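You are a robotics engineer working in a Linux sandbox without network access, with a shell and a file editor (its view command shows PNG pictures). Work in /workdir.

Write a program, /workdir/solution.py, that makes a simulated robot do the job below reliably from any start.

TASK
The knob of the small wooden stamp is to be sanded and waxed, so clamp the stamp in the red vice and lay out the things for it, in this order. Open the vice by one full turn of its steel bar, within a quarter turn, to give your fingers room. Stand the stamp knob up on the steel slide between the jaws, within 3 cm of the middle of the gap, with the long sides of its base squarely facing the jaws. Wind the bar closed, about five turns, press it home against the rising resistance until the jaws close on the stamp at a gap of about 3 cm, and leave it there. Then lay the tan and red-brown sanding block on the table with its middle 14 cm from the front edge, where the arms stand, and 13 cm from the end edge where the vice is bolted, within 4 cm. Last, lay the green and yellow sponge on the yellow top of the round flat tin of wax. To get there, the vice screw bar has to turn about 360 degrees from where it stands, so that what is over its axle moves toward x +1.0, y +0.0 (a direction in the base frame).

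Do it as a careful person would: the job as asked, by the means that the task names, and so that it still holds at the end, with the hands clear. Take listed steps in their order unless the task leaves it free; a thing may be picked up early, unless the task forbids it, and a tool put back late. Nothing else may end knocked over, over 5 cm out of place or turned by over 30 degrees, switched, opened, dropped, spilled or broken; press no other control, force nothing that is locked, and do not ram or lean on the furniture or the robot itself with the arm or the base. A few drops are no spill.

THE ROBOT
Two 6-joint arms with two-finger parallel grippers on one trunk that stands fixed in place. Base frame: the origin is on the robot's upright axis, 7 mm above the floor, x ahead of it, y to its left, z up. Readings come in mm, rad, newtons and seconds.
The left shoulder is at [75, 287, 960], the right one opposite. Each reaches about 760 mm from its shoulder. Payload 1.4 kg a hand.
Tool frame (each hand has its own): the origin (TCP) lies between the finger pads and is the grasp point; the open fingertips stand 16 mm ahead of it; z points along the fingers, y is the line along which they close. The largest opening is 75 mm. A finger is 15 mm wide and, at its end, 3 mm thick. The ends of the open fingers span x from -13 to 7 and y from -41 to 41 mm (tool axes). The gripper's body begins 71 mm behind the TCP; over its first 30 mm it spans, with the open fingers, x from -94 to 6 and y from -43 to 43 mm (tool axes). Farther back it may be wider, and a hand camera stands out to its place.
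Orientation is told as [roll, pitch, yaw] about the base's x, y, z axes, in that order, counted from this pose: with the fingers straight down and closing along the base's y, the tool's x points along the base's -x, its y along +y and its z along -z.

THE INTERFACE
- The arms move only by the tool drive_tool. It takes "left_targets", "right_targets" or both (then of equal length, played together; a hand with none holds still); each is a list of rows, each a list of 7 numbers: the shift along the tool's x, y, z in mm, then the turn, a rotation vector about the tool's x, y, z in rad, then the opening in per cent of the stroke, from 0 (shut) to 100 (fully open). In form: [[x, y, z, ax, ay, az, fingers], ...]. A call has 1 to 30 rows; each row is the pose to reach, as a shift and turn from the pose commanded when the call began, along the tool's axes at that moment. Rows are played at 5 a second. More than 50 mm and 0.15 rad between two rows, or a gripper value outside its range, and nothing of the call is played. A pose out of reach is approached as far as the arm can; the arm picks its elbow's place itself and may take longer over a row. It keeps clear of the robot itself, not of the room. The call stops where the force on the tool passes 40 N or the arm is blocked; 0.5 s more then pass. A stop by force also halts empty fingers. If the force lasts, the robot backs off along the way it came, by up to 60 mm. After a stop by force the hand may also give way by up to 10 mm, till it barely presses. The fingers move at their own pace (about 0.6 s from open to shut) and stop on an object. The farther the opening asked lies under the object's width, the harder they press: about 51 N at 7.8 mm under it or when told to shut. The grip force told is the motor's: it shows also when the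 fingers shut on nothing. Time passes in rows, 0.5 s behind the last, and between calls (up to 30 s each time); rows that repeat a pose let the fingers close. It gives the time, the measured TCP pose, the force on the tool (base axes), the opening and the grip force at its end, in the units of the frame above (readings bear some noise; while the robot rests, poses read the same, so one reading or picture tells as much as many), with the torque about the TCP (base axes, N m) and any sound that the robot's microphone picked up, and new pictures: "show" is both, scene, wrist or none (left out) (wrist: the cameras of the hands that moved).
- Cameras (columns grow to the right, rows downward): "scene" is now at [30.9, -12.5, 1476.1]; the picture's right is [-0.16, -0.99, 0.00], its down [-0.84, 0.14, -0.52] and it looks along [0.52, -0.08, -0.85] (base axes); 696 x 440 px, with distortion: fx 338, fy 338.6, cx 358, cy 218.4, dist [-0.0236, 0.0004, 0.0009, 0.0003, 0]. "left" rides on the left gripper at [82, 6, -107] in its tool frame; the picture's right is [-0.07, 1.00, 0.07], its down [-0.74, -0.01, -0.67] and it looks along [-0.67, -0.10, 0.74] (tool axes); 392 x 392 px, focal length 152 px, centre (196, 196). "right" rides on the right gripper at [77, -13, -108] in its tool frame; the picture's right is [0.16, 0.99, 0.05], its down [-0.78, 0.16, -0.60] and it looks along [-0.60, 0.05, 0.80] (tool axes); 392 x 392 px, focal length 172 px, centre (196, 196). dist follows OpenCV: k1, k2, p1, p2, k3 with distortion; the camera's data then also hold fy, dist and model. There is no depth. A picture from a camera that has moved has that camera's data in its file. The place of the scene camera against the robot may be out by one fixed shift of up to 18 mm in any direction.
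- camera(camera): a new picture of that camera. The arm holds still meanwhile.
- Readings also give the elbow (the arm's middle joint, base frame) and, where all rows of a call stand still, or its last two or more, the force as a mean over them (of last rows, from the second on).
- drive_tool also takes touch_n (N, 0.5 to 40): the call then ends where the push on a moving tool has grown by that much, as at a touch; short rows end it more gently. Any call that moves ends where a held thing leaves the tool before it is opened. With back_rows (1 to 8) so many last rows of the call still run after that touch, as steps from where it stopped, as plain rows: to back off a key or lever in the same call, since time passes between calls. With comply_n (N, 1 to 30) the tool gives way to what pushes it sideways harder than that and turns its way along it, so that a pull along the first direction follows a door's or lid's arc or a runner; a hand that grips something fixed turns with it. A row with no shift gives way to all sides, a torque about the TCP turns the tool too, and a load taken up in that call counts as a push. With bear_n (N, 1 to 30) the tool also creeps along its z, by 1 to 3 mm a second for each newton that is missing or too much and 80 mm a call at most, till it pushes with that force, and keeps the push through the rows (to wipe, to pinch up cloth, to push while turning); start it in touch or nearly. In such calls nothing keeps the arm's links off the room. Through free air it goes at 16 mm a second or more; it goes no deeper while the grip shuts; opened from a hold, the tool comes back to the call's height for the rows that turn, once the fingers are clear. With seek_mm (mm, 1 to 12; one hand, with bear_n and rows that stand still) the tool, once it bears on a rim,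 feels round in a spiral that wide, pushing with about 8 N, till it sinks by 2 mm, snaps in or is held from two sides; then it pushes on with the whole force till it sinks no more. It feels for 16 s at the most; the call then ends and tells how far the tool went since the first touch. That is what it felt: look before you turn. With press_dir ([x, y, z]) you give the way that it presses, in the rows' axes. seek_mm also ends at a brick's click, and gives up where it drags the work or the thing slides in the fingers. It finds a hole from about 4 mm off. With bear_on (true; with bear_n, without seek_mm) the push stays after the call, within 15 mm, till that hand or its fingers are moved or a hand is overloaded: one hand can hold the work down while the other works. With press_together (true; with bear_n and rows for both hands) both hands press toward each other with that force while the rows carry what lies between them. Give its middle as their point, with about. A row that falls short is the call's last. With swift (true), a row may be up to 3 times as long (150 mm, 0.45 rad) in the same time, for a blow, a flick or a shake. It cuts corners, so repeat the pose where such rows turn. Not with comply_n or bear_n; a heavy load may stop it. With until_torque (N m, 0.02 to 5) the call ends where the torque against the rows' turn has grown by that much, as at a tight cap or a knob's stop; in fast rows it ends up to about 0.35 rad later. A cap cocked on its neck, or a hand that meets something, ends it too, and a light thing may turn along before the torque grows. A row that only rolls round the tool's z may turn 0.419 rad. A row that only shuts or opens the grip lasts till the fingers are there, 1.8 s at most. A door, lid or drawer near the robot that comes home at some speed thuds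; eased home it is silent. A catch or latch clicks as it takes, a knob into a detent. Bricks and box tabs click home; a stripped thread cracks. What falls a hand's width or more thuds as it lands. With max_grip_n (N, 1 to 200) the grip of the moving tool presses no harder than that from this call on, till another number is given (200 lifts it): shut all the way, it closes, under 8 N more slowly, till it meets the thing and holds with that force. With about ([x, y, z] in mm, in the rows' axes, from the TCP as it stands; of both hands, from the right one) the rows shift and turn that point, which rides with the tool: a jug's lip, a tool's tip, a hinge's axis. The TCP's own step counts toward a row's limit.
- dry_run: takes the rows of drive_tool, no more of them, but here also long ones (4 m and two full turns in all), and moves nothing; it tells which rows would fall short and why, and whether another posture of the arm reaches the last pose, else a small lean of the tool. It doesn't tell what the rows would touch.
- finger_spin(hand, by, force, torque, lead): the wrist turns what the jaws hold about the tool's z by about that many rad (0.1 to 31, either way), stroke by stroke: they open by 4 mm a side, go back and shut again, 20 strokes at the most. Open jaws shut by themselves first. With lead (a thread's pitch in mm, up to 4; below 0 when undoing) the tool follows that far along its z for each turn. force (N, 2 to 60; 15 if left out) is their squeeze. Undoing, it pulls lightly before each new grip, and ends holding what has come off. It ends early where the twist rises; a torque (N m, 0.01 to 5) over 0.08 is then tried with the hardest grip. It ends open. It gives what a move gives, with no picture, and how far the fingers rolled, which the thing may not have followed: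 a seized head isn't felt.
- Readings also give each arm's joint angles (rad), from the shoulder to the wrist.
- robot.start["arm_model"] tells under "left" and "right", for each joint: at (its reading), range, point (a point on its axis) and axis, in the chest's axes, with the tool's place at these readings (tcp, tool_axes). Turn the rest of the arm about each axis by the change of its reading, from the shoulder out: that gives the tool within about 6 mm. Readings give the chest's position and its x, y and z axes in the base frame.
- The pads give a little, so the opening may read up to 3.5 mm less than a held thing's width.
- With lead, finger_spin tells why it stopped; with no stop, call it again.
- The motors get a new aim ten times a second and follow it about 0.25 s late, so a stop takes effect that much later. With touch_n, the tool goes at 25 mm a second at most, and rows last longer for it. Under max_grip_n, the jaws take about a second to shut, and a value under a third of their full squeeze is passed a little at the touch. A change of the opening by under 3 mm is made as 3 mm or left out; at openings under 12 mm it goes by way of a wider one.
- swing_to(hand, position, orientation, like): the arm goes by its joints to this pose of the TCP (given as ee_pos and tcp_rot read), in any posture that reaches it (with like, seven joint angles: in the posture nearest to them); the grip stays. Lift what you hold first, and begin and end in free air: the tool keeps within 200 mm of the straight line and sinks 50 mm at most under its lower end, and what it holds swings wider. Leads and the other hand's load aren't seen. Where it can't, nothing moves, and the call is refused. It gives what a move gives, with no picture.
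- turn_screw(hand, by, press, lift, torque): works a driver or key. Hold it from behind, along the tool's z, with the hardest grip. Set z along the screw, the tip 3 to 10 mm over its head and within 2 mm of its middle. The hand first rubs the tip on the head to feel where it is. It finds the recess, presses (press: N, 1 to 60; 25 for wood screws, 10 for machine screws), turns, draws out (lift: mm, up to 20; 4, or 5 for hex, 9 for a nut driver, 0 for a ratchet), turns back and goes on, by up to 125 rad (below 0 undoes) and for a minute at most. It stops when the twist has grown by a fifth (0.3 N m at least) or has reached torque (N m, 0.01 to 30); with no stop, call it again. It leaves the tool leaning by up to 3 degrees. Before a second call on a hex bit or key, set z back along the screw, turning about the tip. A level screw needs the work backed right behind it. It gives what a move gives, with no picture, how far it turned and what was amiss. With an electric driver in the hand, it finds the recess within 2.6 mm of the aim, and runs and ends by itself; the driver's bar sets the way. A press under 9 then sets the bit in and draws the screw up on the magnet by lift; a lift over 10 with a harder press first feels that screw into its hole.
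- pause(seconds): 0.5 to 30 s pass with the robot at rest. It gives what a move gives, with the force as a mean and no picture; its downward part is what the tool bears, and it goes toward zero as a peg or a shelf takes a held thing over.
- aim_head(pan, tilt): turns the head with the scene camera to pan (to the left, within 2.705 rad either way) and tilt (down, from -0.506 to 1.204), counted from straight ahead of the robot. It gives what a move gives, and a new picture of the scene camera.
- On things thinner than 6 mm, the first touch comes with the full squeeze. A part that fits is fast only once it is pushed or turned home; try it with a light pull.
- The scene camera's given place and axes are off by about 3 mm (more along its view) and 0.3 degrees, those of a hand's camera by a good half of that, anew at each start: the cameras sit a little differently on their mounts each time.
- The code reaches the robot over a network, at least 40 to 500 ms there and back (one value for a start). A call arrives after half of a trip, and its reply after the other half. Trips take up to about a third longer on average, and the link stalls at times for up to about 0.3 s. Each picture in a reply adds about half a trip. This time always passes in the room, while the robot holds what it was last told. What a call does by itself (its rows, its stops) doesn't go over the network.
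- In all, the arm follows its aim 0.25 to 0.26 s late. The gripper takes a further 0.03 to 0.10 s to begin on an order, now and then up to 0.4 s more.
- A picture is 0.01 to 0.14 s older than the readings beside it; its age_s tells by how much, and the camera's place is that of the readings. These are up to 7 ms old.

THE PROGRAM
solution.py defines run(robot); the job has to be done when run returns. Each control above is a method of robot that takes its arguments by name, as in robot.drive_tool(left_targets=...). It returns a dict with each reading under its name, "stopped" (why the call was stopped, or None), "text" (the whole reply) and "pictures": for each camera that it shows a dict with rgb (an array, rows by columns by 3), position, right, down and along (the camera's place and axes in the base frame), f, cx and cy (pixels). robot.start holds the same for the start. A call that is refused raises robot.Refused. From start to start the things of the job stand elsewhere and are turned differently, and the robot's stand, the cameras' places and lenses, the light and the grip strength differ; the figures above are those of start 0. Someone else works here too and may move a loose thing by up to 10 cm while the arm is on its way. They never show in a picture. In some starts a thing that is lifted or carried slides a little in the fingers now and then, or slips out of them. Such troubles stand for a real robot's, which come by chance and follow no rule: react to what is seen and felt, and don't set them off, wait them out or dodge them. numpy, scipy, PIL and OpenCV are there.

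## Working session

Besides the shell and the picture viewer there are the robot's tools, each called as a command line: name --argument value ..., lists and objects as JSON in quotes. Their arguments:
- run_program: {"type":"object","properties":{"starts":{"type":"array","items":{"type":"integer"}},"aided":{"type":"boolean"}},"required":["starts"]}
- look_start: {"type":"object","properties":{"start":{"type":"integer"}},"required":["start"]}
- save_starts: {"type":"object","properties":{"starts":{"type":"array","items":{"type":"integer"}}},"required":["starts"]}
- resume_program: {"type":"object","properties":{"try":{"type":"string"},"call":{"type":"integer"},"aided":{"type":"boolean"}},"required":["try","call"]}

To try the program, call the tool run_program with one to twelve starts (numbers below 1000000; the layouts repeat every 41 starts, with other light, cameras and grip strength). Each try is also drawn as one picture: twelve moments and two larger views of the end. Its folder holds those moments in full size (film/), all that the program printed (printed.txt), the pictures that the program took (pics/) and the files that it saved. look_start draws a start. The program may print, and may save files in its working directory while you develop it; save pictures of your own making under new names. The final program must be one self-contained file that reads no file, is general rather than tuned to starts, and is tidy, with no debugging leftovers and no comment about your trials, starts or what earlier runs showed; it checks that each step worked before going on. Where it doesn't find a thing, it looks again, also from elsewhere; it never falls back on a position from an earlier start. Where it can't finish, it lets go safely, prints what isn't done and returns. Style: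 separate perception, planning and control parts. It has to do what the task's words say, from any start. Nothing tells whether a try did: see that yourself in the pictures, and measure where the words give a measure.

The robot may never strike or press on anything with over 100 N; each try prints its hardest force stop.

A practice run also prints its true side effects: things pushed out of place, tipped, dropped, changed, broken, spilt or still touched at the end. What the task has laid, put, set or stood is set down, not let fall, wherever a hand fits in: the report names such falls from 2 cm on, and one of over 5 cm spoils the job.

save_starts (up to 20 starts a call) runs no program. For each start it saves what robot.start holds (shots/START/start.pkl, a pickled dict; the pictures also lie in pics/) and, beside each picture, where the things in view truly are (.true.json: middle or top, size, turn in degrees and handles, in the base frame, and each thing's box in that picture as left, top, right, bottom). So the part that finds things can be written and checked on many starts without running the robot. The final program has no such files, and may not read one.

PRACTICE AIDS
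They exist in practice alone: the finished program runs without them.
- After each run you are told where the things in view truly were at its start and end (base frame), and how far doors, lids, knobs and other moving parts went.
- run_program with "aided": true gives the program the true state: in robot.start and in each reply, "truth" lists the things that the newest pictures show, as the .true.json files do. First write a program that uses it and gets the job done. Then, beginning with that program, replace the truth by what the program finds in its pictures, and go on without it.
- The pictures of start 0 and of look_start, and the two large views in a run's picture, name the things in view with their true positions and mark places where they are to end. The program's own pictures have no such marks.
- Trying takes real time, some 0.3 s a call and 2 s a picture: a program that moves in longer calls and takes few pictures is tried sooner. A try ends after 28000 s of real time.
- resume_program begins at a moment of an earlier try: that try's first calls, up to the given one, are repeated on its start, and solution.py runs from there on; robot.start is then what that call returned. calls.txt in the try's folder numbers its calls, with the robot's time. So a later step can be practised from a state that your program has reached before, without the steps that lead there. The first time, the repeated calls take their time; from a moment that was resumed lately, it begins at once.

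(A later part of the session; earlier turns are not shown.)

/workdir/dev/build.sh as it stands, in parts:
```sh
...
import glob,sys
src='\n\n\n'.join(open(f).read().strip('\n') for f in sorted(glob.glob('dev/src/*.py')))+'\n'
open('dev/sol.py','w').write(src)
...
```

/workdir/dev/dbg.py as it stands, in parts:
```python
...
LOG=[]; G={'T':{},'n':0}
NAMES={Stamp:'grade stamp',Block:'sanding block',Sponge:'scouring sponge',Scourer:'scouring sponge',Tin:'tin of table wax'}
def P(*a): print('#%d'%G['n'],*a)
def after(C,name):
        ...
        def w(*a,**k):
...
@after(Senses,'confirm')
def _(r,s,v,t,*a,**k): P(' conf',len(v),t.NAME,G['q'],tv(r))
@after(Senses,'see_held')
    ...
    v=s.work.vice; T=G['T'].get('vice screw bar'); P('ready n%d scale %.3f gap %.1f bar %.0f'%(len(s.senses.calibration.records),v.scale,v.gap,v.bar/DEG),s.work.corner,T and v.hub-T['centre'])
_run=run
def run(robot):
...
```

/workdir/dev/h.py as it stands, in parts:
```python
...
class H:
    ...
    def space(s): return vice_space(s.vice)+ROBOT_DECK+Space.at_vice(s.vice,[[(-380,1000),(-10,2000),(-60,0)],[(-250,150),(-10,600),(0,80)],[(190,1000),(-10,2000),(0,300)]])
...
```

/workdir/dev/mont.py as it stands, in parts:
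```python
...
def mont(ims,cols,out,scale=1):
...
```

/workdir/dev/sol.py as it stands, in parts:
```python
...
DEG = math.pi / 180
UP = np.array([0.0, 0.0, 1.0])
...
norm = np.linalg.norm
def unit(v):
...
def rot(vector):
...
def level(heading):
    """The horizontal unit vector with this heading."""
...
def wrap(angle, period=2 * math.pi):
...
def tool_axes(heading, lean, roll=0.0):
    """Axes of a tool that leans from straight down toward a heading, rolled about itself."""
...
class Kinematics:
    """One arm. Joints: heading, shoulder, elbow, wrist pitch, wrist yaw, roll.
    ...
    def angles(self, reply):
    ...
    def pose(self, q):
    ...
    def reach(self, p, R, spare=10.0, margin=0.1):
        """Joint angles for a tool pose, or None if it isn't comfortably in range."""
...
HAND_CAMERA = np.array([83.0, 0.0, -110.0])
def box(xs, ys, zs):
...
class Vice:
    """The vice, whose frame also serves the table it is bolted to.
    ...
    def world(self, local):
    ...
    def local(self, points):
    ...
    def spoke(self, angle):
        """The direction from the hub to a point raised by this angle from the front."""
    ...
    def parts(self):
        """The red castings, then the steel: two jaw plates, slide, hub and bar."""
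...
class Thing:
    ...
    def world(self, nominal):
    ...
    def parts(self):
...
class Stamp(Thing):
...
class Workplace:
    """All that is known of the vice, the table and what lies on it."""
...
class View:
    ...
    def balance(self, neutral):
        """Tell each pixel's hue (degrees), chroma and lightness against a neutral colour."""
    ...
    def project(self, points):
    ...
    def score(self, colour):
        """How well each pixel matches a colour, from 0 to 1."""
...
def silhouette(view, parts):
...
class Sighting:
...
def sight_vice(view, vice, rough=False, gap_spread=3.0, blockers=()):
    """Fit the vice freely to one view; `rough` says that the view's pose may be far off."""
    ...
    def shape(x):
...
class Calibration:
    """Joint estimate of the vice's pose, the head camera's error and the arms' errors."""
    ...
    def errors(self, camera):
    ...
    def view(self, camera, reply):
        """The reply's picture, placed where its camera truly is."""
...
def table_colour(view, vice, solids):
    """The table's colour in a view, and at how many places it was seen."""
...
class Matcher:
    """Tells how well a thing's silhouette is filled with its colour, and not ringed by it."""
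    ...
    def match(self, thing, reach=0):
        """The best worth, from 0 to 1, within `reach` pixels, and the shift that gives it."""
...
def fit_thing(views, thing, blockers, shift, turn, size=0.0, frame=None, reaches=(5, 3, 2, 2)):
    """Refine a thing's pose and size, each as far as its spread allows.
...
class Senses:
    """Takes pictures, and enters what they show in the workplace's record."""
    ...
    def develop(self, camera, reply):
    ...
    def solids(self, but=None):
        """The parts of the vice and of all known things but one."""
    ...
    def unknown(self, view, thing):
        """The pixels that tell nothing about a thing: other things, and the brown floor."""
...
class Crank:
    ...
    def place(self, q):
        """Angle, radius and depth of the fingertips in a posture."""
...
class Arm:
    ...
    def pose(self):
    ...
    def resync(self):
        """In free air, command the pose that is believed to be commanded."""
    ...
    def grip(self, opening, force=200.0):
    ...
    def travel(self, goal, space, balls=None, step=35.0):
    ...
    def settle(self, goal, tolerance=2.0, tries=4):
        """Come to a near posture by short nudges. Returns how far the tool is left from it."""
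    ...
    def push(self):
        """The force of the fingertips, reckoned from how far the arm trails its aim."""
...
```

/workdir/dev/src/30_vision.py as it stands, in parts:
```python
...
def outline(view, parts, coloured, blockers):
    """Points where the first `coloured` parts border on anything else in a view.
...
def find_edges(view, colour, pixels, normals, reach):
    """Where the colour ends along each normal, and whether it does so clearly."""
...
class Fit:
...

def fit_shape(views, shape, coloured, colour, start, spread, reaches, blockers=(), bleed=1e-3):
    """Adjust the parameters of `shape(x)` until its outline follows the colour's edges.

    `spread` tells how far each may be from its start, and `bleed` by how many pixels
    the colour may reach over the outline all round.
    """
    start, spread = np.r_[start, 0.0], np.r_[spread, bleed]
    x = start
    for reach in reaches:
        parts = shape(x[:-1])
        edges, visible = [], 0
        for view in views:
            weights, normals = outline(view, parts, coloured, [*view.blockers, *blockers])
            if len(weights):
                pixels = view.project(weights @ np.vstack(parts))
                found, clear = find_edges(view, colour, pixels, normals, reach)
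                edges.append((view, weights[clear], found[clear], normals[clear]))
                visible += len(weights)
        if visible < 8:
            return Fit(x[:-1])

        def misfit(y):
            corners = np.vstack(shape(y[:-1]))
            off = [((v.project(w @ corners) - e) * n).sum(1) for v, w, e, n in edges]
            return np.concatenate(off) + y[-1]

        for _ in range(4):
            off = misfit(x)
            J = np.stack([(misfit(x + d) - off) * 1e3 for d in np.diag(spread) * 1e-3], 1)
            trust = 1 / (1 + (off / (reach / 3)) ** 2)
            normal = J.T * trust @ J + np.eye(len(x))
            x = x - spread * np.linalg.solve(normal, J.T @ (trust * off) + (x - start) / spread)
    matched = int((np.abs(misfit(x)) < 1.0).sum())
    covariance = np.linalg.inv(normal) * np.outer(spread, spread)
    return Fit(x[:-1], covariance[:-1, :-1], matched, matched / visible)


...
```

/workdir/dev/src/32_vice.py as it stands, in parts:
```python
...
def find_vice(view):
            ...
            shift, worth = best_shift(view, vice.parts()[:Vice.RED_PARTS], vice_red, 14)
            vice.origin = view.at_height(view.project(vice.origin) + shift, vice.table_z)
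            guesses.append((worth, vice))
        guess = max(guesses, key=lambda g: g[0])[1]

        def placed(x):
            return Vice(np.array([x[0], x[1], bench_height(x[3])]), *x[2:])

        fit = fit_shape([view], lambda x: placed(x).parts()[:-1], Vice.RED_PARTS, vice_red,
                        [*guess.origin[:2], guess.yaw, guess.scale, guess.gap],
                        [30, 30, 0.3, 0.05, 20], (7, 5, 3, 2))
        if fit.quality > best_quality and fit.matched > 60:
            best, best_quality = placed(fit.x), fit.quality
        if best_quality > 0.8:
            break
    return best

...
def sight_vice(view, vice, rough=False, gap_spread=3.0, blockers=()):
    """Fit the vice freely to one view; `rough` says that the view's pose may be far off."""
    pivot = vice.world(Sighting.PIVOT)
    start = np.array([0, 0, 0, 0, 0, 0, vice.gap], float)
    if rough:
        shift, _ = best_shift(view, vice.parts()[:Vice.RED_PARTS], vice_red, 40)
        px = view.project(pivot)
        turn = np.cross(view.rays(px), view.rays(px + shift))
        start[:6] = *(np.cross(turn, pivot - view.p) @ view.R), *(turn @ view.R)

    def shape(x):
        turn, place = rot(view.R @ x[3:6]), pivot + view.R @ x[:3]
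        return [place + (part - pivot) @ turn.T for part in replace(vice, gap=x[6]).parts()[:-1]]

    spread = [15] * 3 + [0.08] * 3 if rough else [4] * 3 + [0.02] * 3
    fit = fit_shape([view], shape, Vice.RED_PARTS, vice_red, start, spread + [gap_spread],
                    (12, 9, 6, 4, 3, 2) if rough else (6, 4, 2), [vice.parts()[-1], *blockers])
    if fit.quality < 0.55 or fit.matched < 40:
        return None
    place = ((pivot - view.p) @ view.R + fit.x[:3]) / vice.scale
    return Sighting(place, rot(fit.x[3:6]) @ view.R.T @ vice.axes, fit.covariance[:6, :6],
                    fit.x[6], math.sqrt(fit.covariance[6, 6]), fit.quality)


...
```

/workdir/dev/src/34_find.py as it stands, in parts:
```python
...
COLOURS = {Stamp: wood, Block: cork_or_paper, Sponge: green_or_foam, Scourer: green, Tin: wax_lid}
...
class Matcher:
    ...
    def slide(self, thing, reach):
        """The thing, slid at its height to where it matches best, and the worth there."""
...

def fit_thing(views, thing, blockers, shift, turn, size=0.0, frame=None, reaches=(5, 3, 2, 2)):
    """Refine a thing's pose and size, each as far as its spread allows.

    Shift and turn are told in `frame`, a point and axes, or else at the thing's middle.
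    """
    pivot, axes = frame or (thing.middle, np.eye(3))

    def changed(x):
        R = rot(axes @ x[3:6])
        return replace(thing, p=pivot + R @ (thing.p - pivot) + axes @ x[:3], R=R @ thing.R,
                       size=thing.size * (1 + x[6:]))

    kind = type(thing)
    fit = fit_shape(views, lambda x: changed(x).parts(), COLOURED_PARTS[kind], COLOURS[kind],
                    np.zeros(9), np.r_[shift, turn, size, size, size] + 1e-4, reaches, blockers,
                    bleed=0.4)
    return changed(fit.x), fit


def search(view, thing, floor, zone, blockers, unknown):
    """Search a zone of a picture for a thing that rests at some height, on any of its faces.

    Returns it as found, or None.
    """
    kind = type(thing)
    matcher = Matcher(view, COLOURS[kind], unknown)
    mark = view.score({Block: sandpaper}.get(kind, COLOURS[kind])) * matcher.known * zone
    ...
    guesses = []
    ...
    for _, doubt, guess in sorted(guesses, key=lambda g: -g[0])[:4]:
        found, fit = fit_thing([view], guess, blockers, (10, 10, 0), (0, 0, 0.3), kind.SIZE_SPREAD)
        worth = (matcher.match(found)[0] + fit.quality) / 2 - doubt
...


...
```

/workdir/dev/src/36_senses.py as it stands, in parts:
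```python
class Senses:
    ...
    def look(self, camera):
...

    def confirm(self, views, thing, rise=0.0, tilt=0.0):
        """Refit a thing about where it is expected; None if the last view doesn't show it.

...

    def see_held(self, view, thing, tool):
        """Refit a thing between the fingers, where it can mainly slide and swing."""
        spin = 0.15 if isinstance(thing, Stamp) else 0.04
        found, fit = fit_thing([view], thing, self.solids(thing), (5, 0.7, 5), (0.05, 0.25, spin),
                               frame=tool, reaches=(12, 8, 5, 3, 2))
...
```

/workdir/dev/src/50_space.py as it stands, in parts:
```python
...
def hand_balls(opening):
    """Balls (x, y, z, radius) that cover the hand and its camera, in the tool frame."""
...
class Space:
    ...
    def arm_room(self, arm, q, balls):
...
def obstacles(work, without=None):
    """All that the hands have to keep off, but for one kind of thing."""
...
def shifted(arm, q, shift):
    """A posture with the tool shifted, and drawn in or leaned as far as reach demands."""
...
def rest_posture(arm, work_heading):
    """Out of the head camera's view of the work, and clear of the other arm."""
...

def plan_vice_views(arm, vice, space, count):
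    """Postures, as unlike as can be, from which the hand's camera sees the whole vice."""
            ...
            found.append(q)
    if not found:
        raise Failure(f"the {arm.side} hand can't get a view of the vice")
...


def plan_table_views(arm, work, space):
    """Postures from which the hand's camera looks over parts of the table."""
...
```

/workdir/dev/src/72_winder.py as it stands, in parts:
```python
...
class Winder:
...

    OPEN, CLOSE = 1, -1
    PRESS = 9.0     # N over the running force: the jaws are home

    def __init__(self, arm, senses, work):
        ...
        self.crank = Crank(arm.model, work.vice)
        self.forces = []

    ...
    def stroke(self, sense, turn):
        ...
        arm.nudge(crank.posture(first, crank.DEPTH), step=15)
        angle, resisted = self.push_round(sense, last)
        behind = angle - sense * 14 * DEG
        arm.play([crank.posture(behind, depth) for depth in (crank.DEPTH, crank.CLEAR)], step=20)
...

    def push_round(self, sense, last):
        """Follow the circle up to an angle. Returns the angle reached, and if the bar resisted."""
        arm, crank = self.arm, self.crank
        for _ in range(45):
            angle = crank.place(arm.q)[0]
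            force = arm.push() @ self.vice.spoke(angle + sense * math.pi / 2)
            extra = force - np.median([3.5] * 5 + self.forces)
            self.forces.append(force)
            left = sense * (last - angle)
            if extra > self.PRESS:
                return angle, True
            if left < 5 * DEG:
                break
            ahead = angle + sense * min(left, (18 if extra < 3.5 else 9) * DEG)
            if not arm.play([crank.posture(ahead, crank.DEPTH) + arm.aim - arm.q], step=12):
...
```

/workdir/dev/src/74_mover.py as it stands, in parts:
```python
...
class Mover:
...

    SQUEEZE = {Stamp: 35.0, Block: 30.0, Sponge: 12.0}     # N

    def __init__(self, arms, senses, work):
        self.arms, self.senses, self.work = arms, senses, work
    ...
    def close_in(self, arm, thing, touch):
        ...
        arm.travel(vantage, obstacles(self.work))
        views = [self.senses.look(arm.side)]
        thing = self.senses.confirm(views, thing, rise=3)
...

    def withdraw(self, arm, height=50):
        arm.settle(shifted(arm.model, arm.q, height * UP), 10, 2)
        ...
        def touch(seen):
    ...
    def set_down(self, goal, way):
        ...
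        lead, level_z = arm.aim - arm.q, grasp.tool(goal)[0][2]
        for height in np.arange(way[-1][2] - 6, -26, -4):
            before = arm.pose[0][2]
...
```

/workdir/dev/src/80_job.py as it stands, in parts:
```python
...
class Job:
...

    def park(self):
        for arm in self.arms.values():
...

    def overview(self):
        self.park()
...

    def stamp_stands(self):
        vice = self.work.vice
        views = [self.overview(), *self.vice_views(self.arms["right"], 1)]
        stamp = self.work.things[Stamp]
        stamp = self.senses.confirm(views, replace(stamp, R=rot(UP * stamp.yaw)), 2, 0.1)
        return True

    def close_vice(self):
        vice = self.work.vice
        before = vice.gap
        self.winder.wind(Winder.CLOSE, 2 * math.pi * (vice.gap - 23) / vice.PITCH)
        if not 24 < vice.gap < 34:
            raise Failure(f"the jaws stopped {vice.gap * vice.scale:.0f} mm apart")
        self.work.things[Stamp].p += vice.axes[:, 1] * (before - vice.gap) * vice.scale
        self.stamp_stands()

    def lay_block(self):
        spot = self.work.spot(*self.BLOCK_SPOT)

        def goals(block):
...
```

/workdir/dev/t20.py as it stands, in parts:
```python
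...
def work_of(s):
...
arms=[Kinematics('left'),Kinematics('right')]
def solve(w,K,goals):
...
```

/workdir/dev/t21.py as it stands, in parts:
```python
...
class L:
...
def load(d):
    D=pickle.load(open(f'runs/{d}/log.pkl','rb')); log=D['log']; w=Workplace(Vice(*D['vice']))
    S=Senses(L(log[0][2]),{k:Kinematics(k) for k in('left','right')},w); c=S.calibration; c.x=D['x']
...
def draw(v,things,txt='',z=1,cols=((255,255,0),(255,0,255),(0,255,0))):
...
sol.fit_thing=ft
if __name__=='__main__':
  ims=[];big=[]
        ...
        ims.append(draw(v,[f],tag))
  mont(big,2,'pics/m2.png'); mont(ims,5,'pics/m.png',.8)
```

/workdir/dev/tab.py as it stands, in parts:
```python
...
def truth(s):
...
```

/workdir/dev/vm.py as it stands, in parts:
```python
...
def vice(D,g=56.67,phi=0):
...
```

View /workdir/runs/015_start0/film.png

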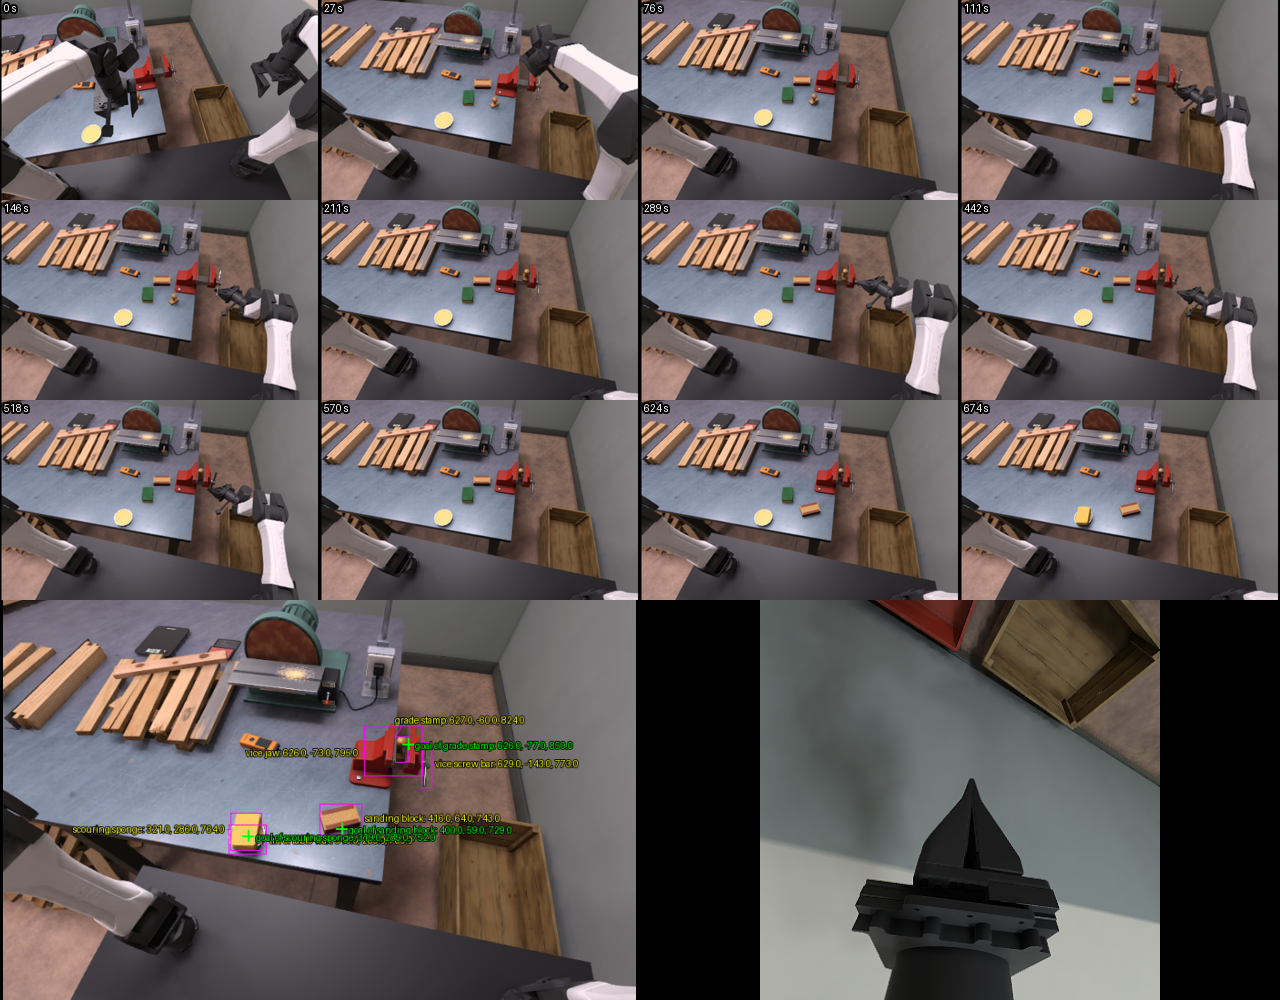

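```bash
cd /workdir
cat > dev/lg.py <<'P'
from t13 import *
import sol,pickle,sys,glob
from mont import mont
from t21 import L,draw,Q
class Log:
    def __init__(s,d):
        s.D=D=pickle.load(open(glob.glob(f'runs/{d}/log.pkl')[0],'rb')); s.log=D['log']; s.w=Workplace(None,D['corner'],{},D['clutter'])
        s.S=Senses(L(s.log[0][2]),{k:Kinematics(k) for k in('left','right')},s.w); c=s.S.calibration; c.x=D['x']
        for k,a in c.arms.items(): a.offset,a.shift=c.errors(k)[:6],c.errors(k)[6:9]
        for e in s.log[2:14]: s.at(e[0])
    def at(s,n):
        n,cam,r,v,th=[e for e in s.log if e[0]<=n][-1]; s.w.vice=Vice(**v); s.w.things={getattr(sol,k):getattr(sol,k)(**t) for k,t in th.items()}
        s.r=r; s.cam=cam; s.T={x['name']:x for x in r.get('truth',[])}
        return s.S.develop(cam,r)
    def tool(s): A=s.S.calibration.arms[s.cam]; return A.pose(A.angles(s.r))
def crop(v,ts,txt='',h=32,z=5,at=None):
    x,y=v.project(ts[0].middle if at is None else at).round().astype(int); im=cv2.warpAffine(v.rgb[...,::-1].astype(np.uint8),np.float32([[z,0,z*(h-x)],[0,z,z*(h-y)]]),(int(2*h*z),)*2,flags=cv2.INTER_CUBIC)
    im=(255*(im/255)**.75).astype(np.uint8)
    for t,c in zip(ts,((255,255,0),(255,0,255),(0,255,0))):
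        for P in (t.parts() if t else []): cv2.polylines(im,[cv2.convexHull(((v.project(P)-[x-h,y-h])*z*8).astype(np.int32))],True,c,1,cv2.LINE_AA,3)
    if v.size[0]==v.size[1]: im=np.ascontiguousarray(im[::-1,::-1])
    cv2.putText(im,txt,(2,12),0,.45,(255,255,255)); return im
if __name__=='__main__':
    ims=[]
    for a in sys.argv[2:]:
        if '_' in a: g=Log(a); print([(e[0],e[1][0]) for e in g.log if e[0]>40]) if len(sys.argv)==3 else 0
        else: v=g.at(int(a)); ims.append(draw(v,[],a)); 
    if ims: mont([i[24:416,152:544] if i.shape[1]>400 else i for i in ims],min(len(ims),4),'pics/m.png',float(sys.argv[1]))
P
head -c 1500 runs/015_start36/printed.txt; sed -n 490,500p runs/015_start36/calls.txt | cut -c1-260; python3 dev/lg.py 1 015_start0 130 132 414 471 015_start36 132 134 444 542
```

```text
#36 ready n11 scale 1.015 gap 56.8 bar -20 [-372.   -6.] [-5.7  3.2 -3.3]
[128+7 c1.3 F3 3526+2][160+7 c1.3 F3 3689-1][22+8 c1.2 F3 3710+0][56-10 c2.3 F3 3766+0]
#93 wound 366 gap 62.9 Fmed 2.5 [-1.2  3.1  3.2  3.3  2.   3. ]
#96 find stamp [-158   59    0] y10 t0 err[-6  1 -4] -0 t0
#99  conf 1 stamp q0.74 m96 [-161   61    1] y12 t0 err[-9  4 -3] 1 t0
#103  conf 2 stamp q0.57 m163 [-161   62    0] y11 t0 err[-9  5 -4] -0 t0
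#103  conf 1 stamp q0.68 m108 [-161   63    0] y10 t0 err[-9  6 -4] -1 t0
#111 TAKE stamp right cost 6.4 True width 29.2 of 30
#113  held q0.85 m99 [-13 -37 153] y0 t13 err[-2 10  0] -2 t13 (array([ 0.4, -0.9,  0.8]), array([ 0.8,  2.6, -1.8]))
#128 SET stamp True [ -3 -45  80] y1 t12 err[-15  12  13] 4 t3 off [ 2.1  1.9 13.5]
#134  conf 2 stamp q0.44 m49 None
[92+9 c2.9 F3 3672+2][156+8 c3.6 F4 3515+3][32+3 c2.1 F3 3487-1][152+9 c2.9 F5 3331+3][28+2 c1.7 F4 3308-2][158+6 c2.8 F3 3146+2][24+4 c1.6 F3 3126-2][164+2 c2.0 F4 2963-3][186+8 c3.1 F4 2774+0][162+3 c2.8 F4 2614-2][24+7 c2.1 F4 2587+1][162+3 c2.4 F3 2429-3][20+5 c2.0 F4 2406-0][162+3 c2.9 F3 2247-3][192+7 c2.1 F6 2053-1][156+6 c2.8 F3 1896-0][32+3 c1.5 F4 1867-3][160+5 c2.3 F3 1704+0][98+0 c1.0 F13 1618-12]
#439 wound 2160 gap 26.9 Fmed 2.6 [ 5.9  8.2  9.5 10.6 11.5 12.8]
#444  conf 2 stamp q0.49 m44 None
#447 find sanding block [ 93 303   0] y72 t0 err[-8  1 -4] 1 t0
#450  conf 1 sanding block q0.98 m112 [ 93 306  -3] y71 t0 err[-8  4 -7] 0 t0
#454  conf 2 sanding block q0.66 m146 [ 98 303  -7] 490 704.8 s drive_tool
491 704.9 s camera
492 706.1 s drive_tool
493 707.0 s drive_tool
494 707.9 s drive_tool
495 709.0 s drive_tool
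496 709.8 s drive_tool
497 710.9 s drive_tool
498 711.9 s drive_tool
499 712.8 s drive_tool
500 713.6 s drive_tool
```

View /workdir/pics/m.png

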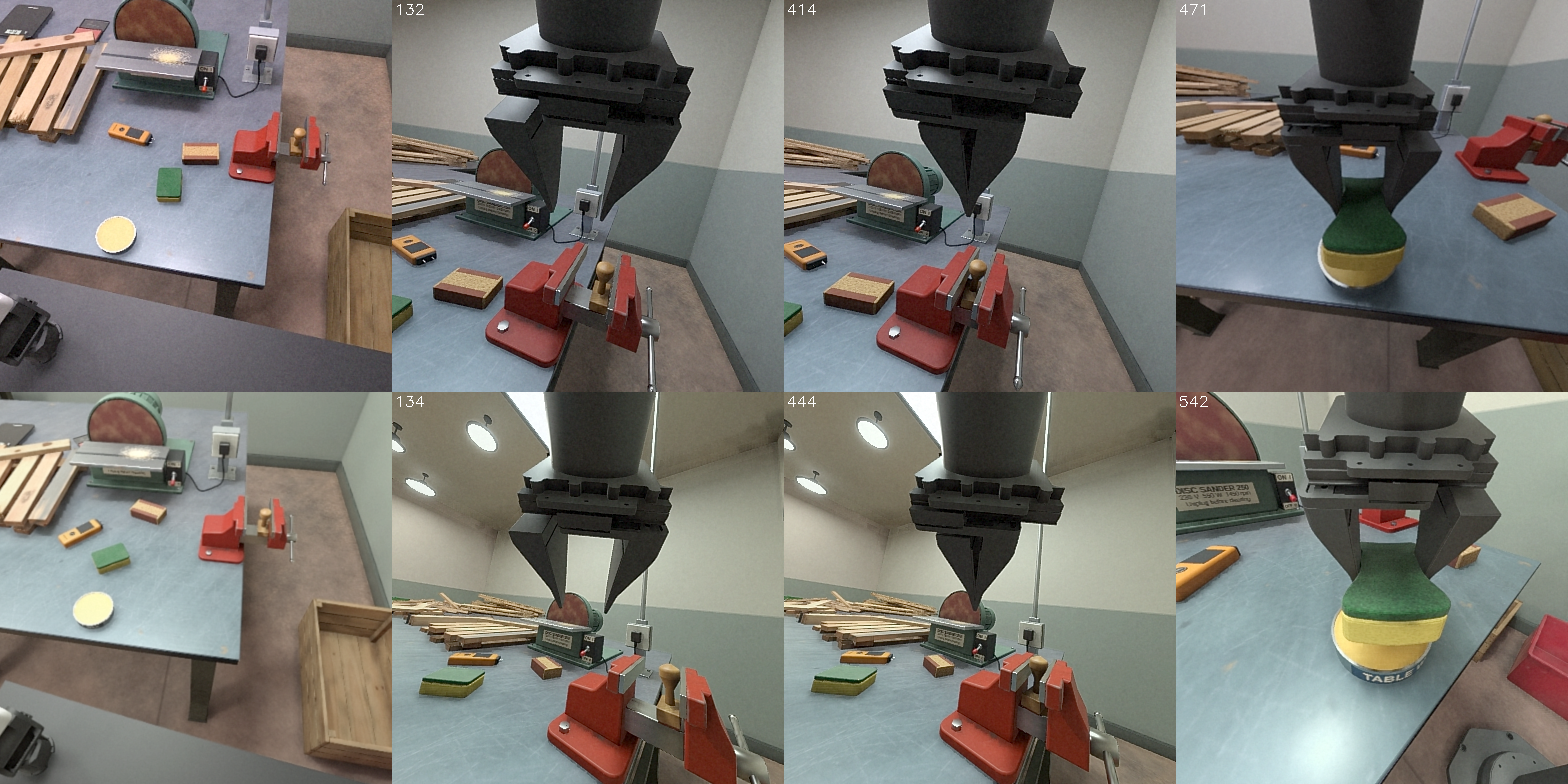

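```bash
cd /workdir && ls runs/015_start0/film; python3 - <<'P'
import sys; sys.path.insert(0,'dev')
from lg import *
ims=[]
for d,n in (('015_start0',999),('015_start36',999)):
    g=Log(d); v=g.at(n); ims.append(crop(v,[None],at=g.w.things[Tin].p,h=45,z=4)); print(g.T['scouring sponge'])
for d,ns in (('015_start0',(130,132,412,414)),('015_start36',(132,134,442,444))):
    g=Log(d)
    for n in ns:
        v=g.at(n); st=g.w.things[Stamp]; st=Stamp(g.w.vice.world([*g.w.vice.local(st.p)[:2],62]),g.w.vice.axes,st.size)
        f,fit=fit_thing([v],st,g.S.solids(st),(5,5,2),(.05,.05,.15)); M=Matcher(v,wood,g.S.unknown(v,st)); print(n,fit.quality,fit.matched,M.match(f,2),wrap(f.yaw-g.w.vice.yaw,np.pi)/DEG,f.tilt/DEG)
        a=crop(v,[f],str(n),h=45,z=4); ims.append(a)
        v.rgb=np.repeat(v.score(wood)[...,None]*255,3,2); v.rgb[...,2]=np.maximum(v.rgb[...,2],120*(1-M.known)); ims.append(crop(v,[f],str(n),h=45,z=4))
mont(ims,6,'pics/m.png',.75)
P
```

```text
00_0s.png
01_27s.png
02_76s.png
03_111s.png
04_146s.png
05_211s.png
06_289s.png
07_442s.png
08_518s.png
09_570s.png
10_624s.png
11_674s.png
{'name': 'scouring sponge', 'centre': [321.0, 286.0, 764.0], 'corners': [[368.0, 266.0, 776.0], [358.0, 322.0, 752.0], [274.0, 306.0, 752.0], [285.0, 250.0, 776.0]], 'top_z': 779.0}
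{'name': 'scouring sponge', 'centre': [395.0, 353.0, 841.0], 'corners': [[450.0, 354.0, 854.0], [372.0, 403.0, 854.0], [340.0, 352.0, 828.0], [417.0, 302.0, 828.0]], 'top_z': 857.0}
130 0.5135135135135135 19 (0.5970149093771299, array([-2., -2.])) 5.345211550558601 1.397359970275718
132 0.6851851851851852 37 (0.4207346606174407, array([0., 2.])) 2.2694860380361916 0.7407216505789987
412 0.3333333333333333 8 (0.5295950029891302, array([-2., -2.])) 2.4776793079390336 1.2827522622033403
414 0.8372093023255814 36 (0.6639674525913066, array([-1.,  0.])) -2.384964323281045 1.6057974509517572
132 0.5833333333333334 21 (0.6419529704402013, array([-2., -1.])) -4.147836627580029 2.606454088999685
134 0.7721518987341772 61 (0.5890610984806499, array([1., 1.])) 3.9671979767629915 0.21314704119788694
442 0.6923076923076923 18 (0.5096952779324111, array([-2., -2.])) -0.41240570058936027 1.0554935272383374
444 0.7719298245614035 44 (0.5981142258901365, array([-2., -1.])) -8.79578531721154 1.2799874003773137
```

View /workdir/pics/m.png

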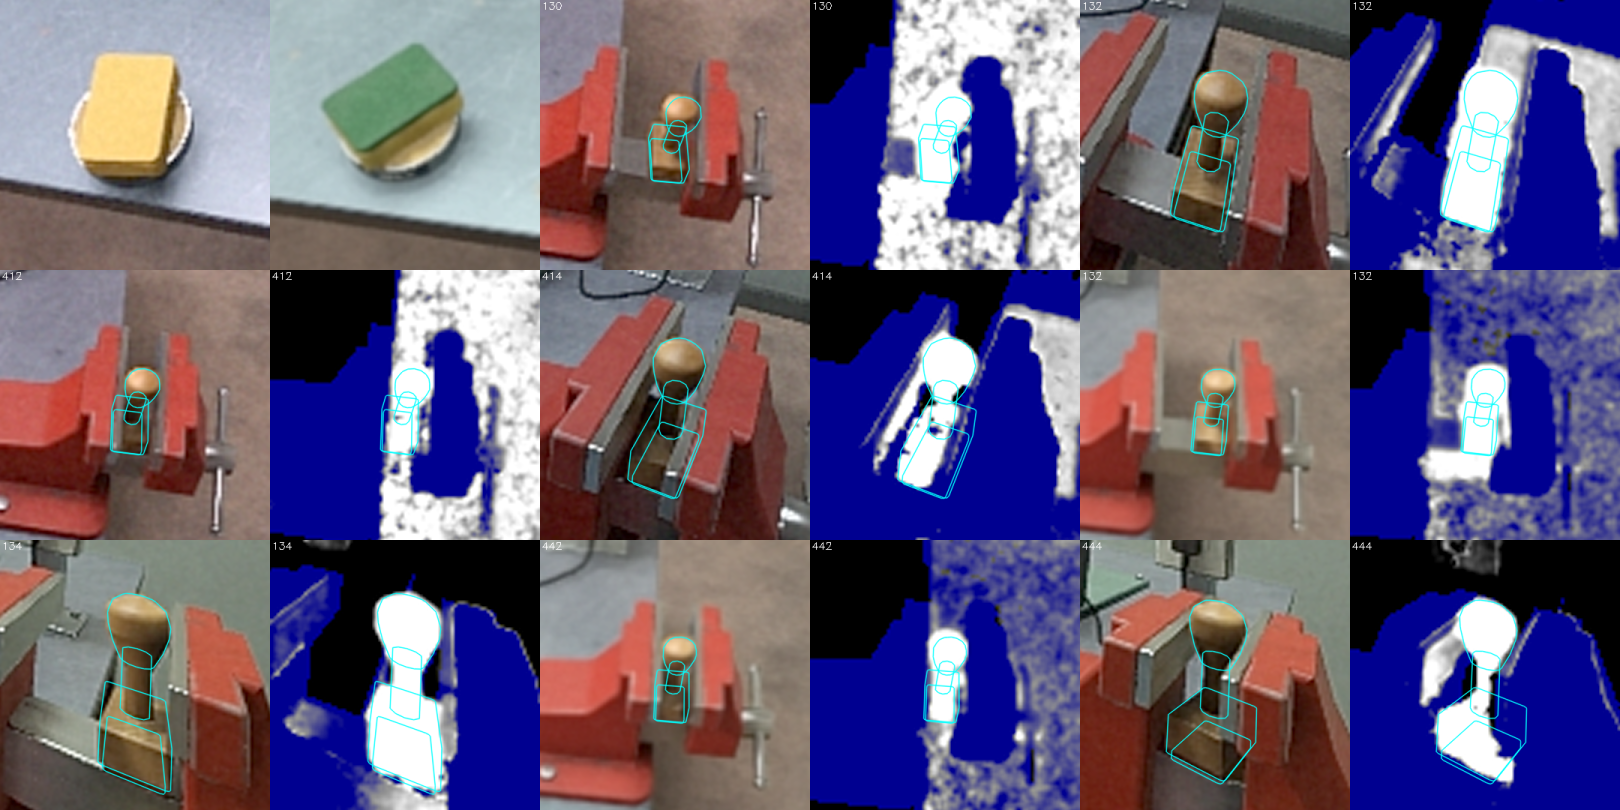

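```bash
cd /workdir; cat > dev/t23.py <<'P'
from lg import *
R=[]
for s in list(range(44)):
    r=pickle.load(open(f'shots/{s}/start.pkl','rb')); vice,th=world(s)
    dz=truth(s)['vice screw bar']['centre'][2]-truth(s%41)['vice screw bar']['centre'][2]
    cal=Calibration({k:Kinematics(k) for k in('left','right')}); v=cal.view('scene',r); v.p[2]-=dz; vice.gap=56.7
    g=sight_vice(v,vice)
    if g: piv=vice.world([0,0,60]); v.p=piv-v.R@unit(g.place)*norm(piv-v.p)
    v.balance(table_colour(v,vice,vice.parts())[0]); free=1-silhouette(v,v.blockers)
    def med(P): 
        m=(silhouette(v,P)*free)>0
        return (np.median(v.chroma[m]),np.median(v.hue[m])) if m.sum()>80 else (np.nan,np.nan)
    R.append([*med(th[Stamp].parts()[:3]),*med([vice.world(box((-150,150),(-200,-20),(0,1)))]),*med(vice.parts()[:3])])
R=np.array(R); np.set_printoptions(precision=2)
print(np.nanpercentile(np.c_[R,R[:,0]/R[:,4],R[:,2]/R[:,4]],[0,10,50,90,100],axis=0))
P
python3 dev/t23.py
```

```text
[[ 0.4  37.12  0.32 20.56  0.93 -8.27  0.38  0.29]
 [ 0.47 40.56  0.35 28.52  0.99 -4.69  0.43  0.3 ]
 [ 0.54 45.49  0.39 43.86  1.12  8.18  0.47  0.35]
 [ 0.59 50.48  0.51 57.44  1.25 13.5   0.54  0.47]
 [ 0.65 54.95  0.57 63.89  1.44 18.1   0.59  0.53]]
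```

```bash
cd /workdir && python3 - <<'P'
def edit(f,*pairs):
    f='dev/src/'+f; s=open(f).read()
    for a,b in pairs:
        if isinstance(a,tuple): a=s[s.index(a[0]):s.index(a[1]) if a[1] else None]
        assert s.count(a)==1,(f,a); s=s.replace(a,b)
    open(f,'w').write(s)
open('dev/ed.py','w').write('''def edit(f,*pairs):
    f='/workdir/dev/src/'+f; s=open(f).read()
    for a,b in pairs:
        if isinstance(a,tuple): i=s.index(a[0]); a=s[i:s.index(a[1],i) if a[1] else None]
        assert s.count(a)==1,(f,a,s.count(a)); s=s.replace(a,b)
    open(f,'w').write(s)
''')
edit('50_space.py',(("def plan_vice_views(","    if not found:"),'''def viewing_posture(arm, target, bearing, dip, distance, turn, roll):
    """The posture in which the hand's camera sees a point from one side, or None."""
    R = tool_axes(bearing + turn, math.pi / 2 - dip - 8 * DEG, roll)
    sight = level(bearing) * math.cos(dip) - UP * math.sin(dip)
    q = arm.reach(target - distance * sight - R @ HAND_CAMERA, R, 20, 0.25)
    return q if q is not None and q[2] < 2.5 and -0.35 < sight @ R[:, 0] < 0.05 else None


def plan_vice_views(arm, vice, space, count):
    """Postures, as unlike as can be, from which the hand's camera sees the whole vice."""
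    target, balls = vice.world([0, 0, 60]), hand_balls(0)
    found = [viewing_posture(arm, target, *way) for way in itertools.product(
        vice.yaw + np.arange(-70, 71, 20) * DEG, (25 * DEG, 42 * DEG, 60 * DEG), (210, 270, 340),
        (-20 * DEG, 0, 20 * DEG), (-0.7, 0, 0.7))]
    found = [q for q in found if q is not None and space.arm_room(arm, q, balls) > 55]
'''),("def plan_table_views(",'''def plan_gap_views(arms, vice, space):
    """Up to three (arm, posture) for looking in between the jaws, the flattest view first."""
    target, balls = vice.world([0, -vice.gap / 2, 95]), hand_balls(0)
    ways = itertools.product(np.array([4, -6, 12]) * DEG, (180, 220, 280), (0, -0.35, 0.35), arms)
    ways = sorted(ways, key=lambda w: 4 * abs(w[0] - 4 * DEG) + w[1] / 100 + abs(w[2]))
    views = []
    for dip in np.array([16, 28, 40, 55]) * DEG:
        for bearing, distance, turn, arm in ways:
            q = viewing_posture(arm, target, vice.yaw + bearing, dip, distance, turn, 0)
            if q is not None and space.arm_room(arm, q, balls) > 28:
                views.append((arm, q))
                break
    return views[:3]


def plan_table_views('''))
edit('36_senses.py',(("    def confirm(","    def see_held("),'''    def confirm(self, view, thing, rise=0.0, tilt=0.0):
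        """Refit a thing about where it is expected; None if it isn't there.

        `rise` and `tilt` tell how far it may be from its height and from its stance.
        """
        matcher = Matcher(view, COLOURS[type(thing)], self.unknown(view, thing))
        best, best_worth = None, 0.5
        for guess in (thing, matcher.slide(thing, 10)[1]):
            found, fit = fit_thing(view, guess, self.solids(thing), (6, 6, rise), (tilt, tilt, 0.2),
                                   thing.SIZE_SPREAD / 2, reaches=(6, 4, 3, 2))
            worth = (matcher.match(found)[0] + fit.quality) / 2
            if worth > best_worth and fit.matched > 15:
                best, best_worth = found, worth
        return best

'''),("fit_thing([view], thing","fit_thing(view, thing"))
edit('34_find.py',("def fit_thing(views,","def fit_thing(view,"),("fit_shape(views,","fit_shape(view,"),("fit_thing([view],","fit_thing(view,"))
edit('32_vice.py',("fit_shape([view], lambda","fit_shape(view, lambda"),("fit_shape([view], shape","fit_shape(view, shape"))
edit('30_vision.py',("def fit_shape(views,","def fit_shape(view,"),(("        edges, visible = [], 0","        for _ in range(4):"),'''        weights, normals = outline(view, parts, coloured, [*view.blockers, *blockers])
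        if len(weights) < 8:
            return Fit(x[:-1])
        pixels = view.project(weights @ np.vstack(parts))
        edges, clear = find_edges(view, colour, pixels, normals, reach)

        def misfit(y):
            off = view.project(weights @ np.vstack(shape(y[:-1]))) - edges
            return (off * normals).sum(1)[clear] + y[-1]

'''),("matched / visible","matched / len(weights)"))
edit('72_winder.py',("    PRESS = 9.0     # N over the running force: the jaws are home\n","""    PRESS, JAM = 5.0, 12.0      # N over the running force: on the stamp, and elsewhere
"""),(("        for _ in range(45):","            if left < 5 * DEG:"),'''        for _ in range(45):
            angle = crank.place(arm.q)[0]
            self.forces.append(arm.push() @ self.vice.spoke(angle + sense * math.pi / 2))
            extra = self.forces[-2:] - np.median(self.forces)
            left = sense * (last - angle)
            if extra.min() > limit:
                return angle, True
'''),("extra < 3.5","extra[-1] < 3"),("self.forces = []","self.forces = [3.0] * 5"),
("def push_round(self, sense, last):","def push_round(self, sense, last, limit):"),
("        angle, resisted = self.push_round(sense, last)\n","""        near_stamp = sense == self.CLOSE and vice.gap < Stamp.NOMINAL[1] + 1
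        angle, resisted = self.push_round(sense, last, self.PRESS if near_stamp else self.JAM)
"""))
edit('74_mover.py',(("        views = [self.senses.look(arm.side)]","    def withdraw("),'''        thing = self.senses.confirm(self.senses.look(arm.side), thing, rise=3)
        if thing is None:
            return None
        arm.settle(shifted(arm.model, touch(thing), 40 * UP), 3)
        return self.senses.confirm(self.senses.look(arm.side), thing, rise=2)

'''),("Sponge: 12.0","Sponge: 5.0"),("np.arange(way[-1][2] - 6, -26, -4)","np.arange(way[-1][2] - 6, -self.OVERRUN[type(thing)], -4)"),
("    def __init__(self, arms, senses, work):","    OVERRUN = {Stamp: 18, Block: 18, Sponge: 5}     # how far past its goal it may be lowered\n\n    def __init__(self, arms, senses, work):"),("     # N\n\n","     # N\n"))
edit('80_job.py',(("    def stamp_stands(self):","    def close_vice("),'''    def stamp_stands(self):
        """Look in between the jaws: does the stamp stand there, upright and square?"""
        vice, stamp = self.work.vice, self.work.things[Stamp]
        stamp = replace(stamp, p=vice.world([*vice.local(stamp.p)[:2], vice.SLIDE_TOP]),
                        R=rot(UP * stamp.yaw))
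        for model, q in plan_gap_views(self.models, vice, obstacles(self.work)):
            arm = self.arms[model.side]
            self.park(but=arm)
            arm.grip(0)
            arm.travel(q, obstacles(self.work))
            view = self.senses.look(arm.side)
            sighting = sight_vice(view, vice, blockers=stamp.parts())
            seen = self.senses.confirm(view, stamp, rise=2, tilt=0.08)
            if seen:
                self.work.things[Stamp] = seen
                return True
        return True

'''),(("    def park(self):","    def overview"),'''    def park(self, but=None):
        for arm in self.arms.values():
            rest = rest_posture(arm.model, self.heading)
            if arm is not but and np.abs(arm.aim - rest).max() > 0.3:
                arm.travel(rest, obstacles(self.work))
                arm.resync()

'''))
s=open('dev/dbg.py').read()
s=s.replace("P(' conf',len(v),","P(' conf',").replace("_run=run","""@after(None,'sight_vice')
def _(r,*a,**k):
    if k.get('blockers'): P(' sight',r and '%.1f+-%.1f q%.2f'%(r.gap,r.gap_error,r.quality),'tracked %.1f'%a[1].gap)
@after(Matcher,'match')
def _(r,s,t,reach=0):
    if not reach: G['q']+=' w%.2f'%r[0]
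TR=open('trace.txt','w')
import sys
@after(Arm,'play')
def _(r,s,ps,step=35,**k):
    f=sys._getframe(2); who=[]
    while f and len(who)<3:
        if f.f_code.co_name!='w': who.append(f.f_code.co_name)
        f=f.f_back
    v=G['job'].work.vice
    if v: print('#%d'%G['n'],s.side[0],'<'.join(who),(s.pose[0]-v.origin)@v.axes,'aim',(s.model.pose(s.aim)[0]-s.pose[0])@v.axes,'dq',((s.aim-s.q)*1000).round().astype(int),'w',s.width,'F',s.push()@v.axes,'sp %.0f'%s.model.solve(*s.pose)[1],file=TR,flush=True)
_run=run""")
open('dev/dbg.py','w').write(s)
P
dev/build.sh dev/dbg.py; cat > dev/t24.py <<'P'
from t20 import *
for s in range(41):
    w=work_of(s); o=[]
    for a,q in plan_gap_views(arms[::-1],w.vice,obstacles(w,Stamp)):
        p,R=a.pose(q); o.append(a.side[0]+str(w.vice.local(p+R@HAND_CAMERA).astype(int)))
    if len(o)<3 or o[0][0]=='l' or s in (0,4,39): print(s,*o)
P
python3 dev/t24.py
```

```text
0 r[-182  -44  147] r[-167  -43  184] r[-145  -41  217]
1 r[-164  -42  142] r[-234  -47  220]
4 r[-144  -41  216] r[-108  -38  249]
5 r[-165  -42  142] l[-185  -44  194]
7 r[-164  -42  142] r[-150  -41  175]
8 r[-163  -42  142] r[-150  -41  175]
9 r[-166  -43  142] r[-153  -42  176]
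11 l[-163  -42  142] l[-150  -41  175]
12 r[-166  -42  142] r[-186  -44  194]
16 r[-164  -42  142] r[-184  -44  193]
17 r[-165  -42  142] r[-151  -41  175]
18 r[-169  -43  143] r[-242  -48  224]
19 r[-164  -42  142] r[-184  -44  193]
21 r[-165  -42  142] r[-185  -44  194]
22 r[-167  -43  143] r[-238  -48  222]
24 r[-164  -42  142] r[-150  -41  175]
25 r[-165  -42  142] r[-181  -70  193]
27 r[-165  -42  142] r[-232  -80  221]
28 r[-202  -45  153]
32 r[-167  -43  143] r[-154  -42  177]
36 r[-206  -45  154]
37 r[-145  -41  217] r[-108  -38  250]
38 r[-166  -43  142] r[-153  -42  176]
39 r[-168  -43  143] r[-155  -42  177] r[-134  -40  208]
```

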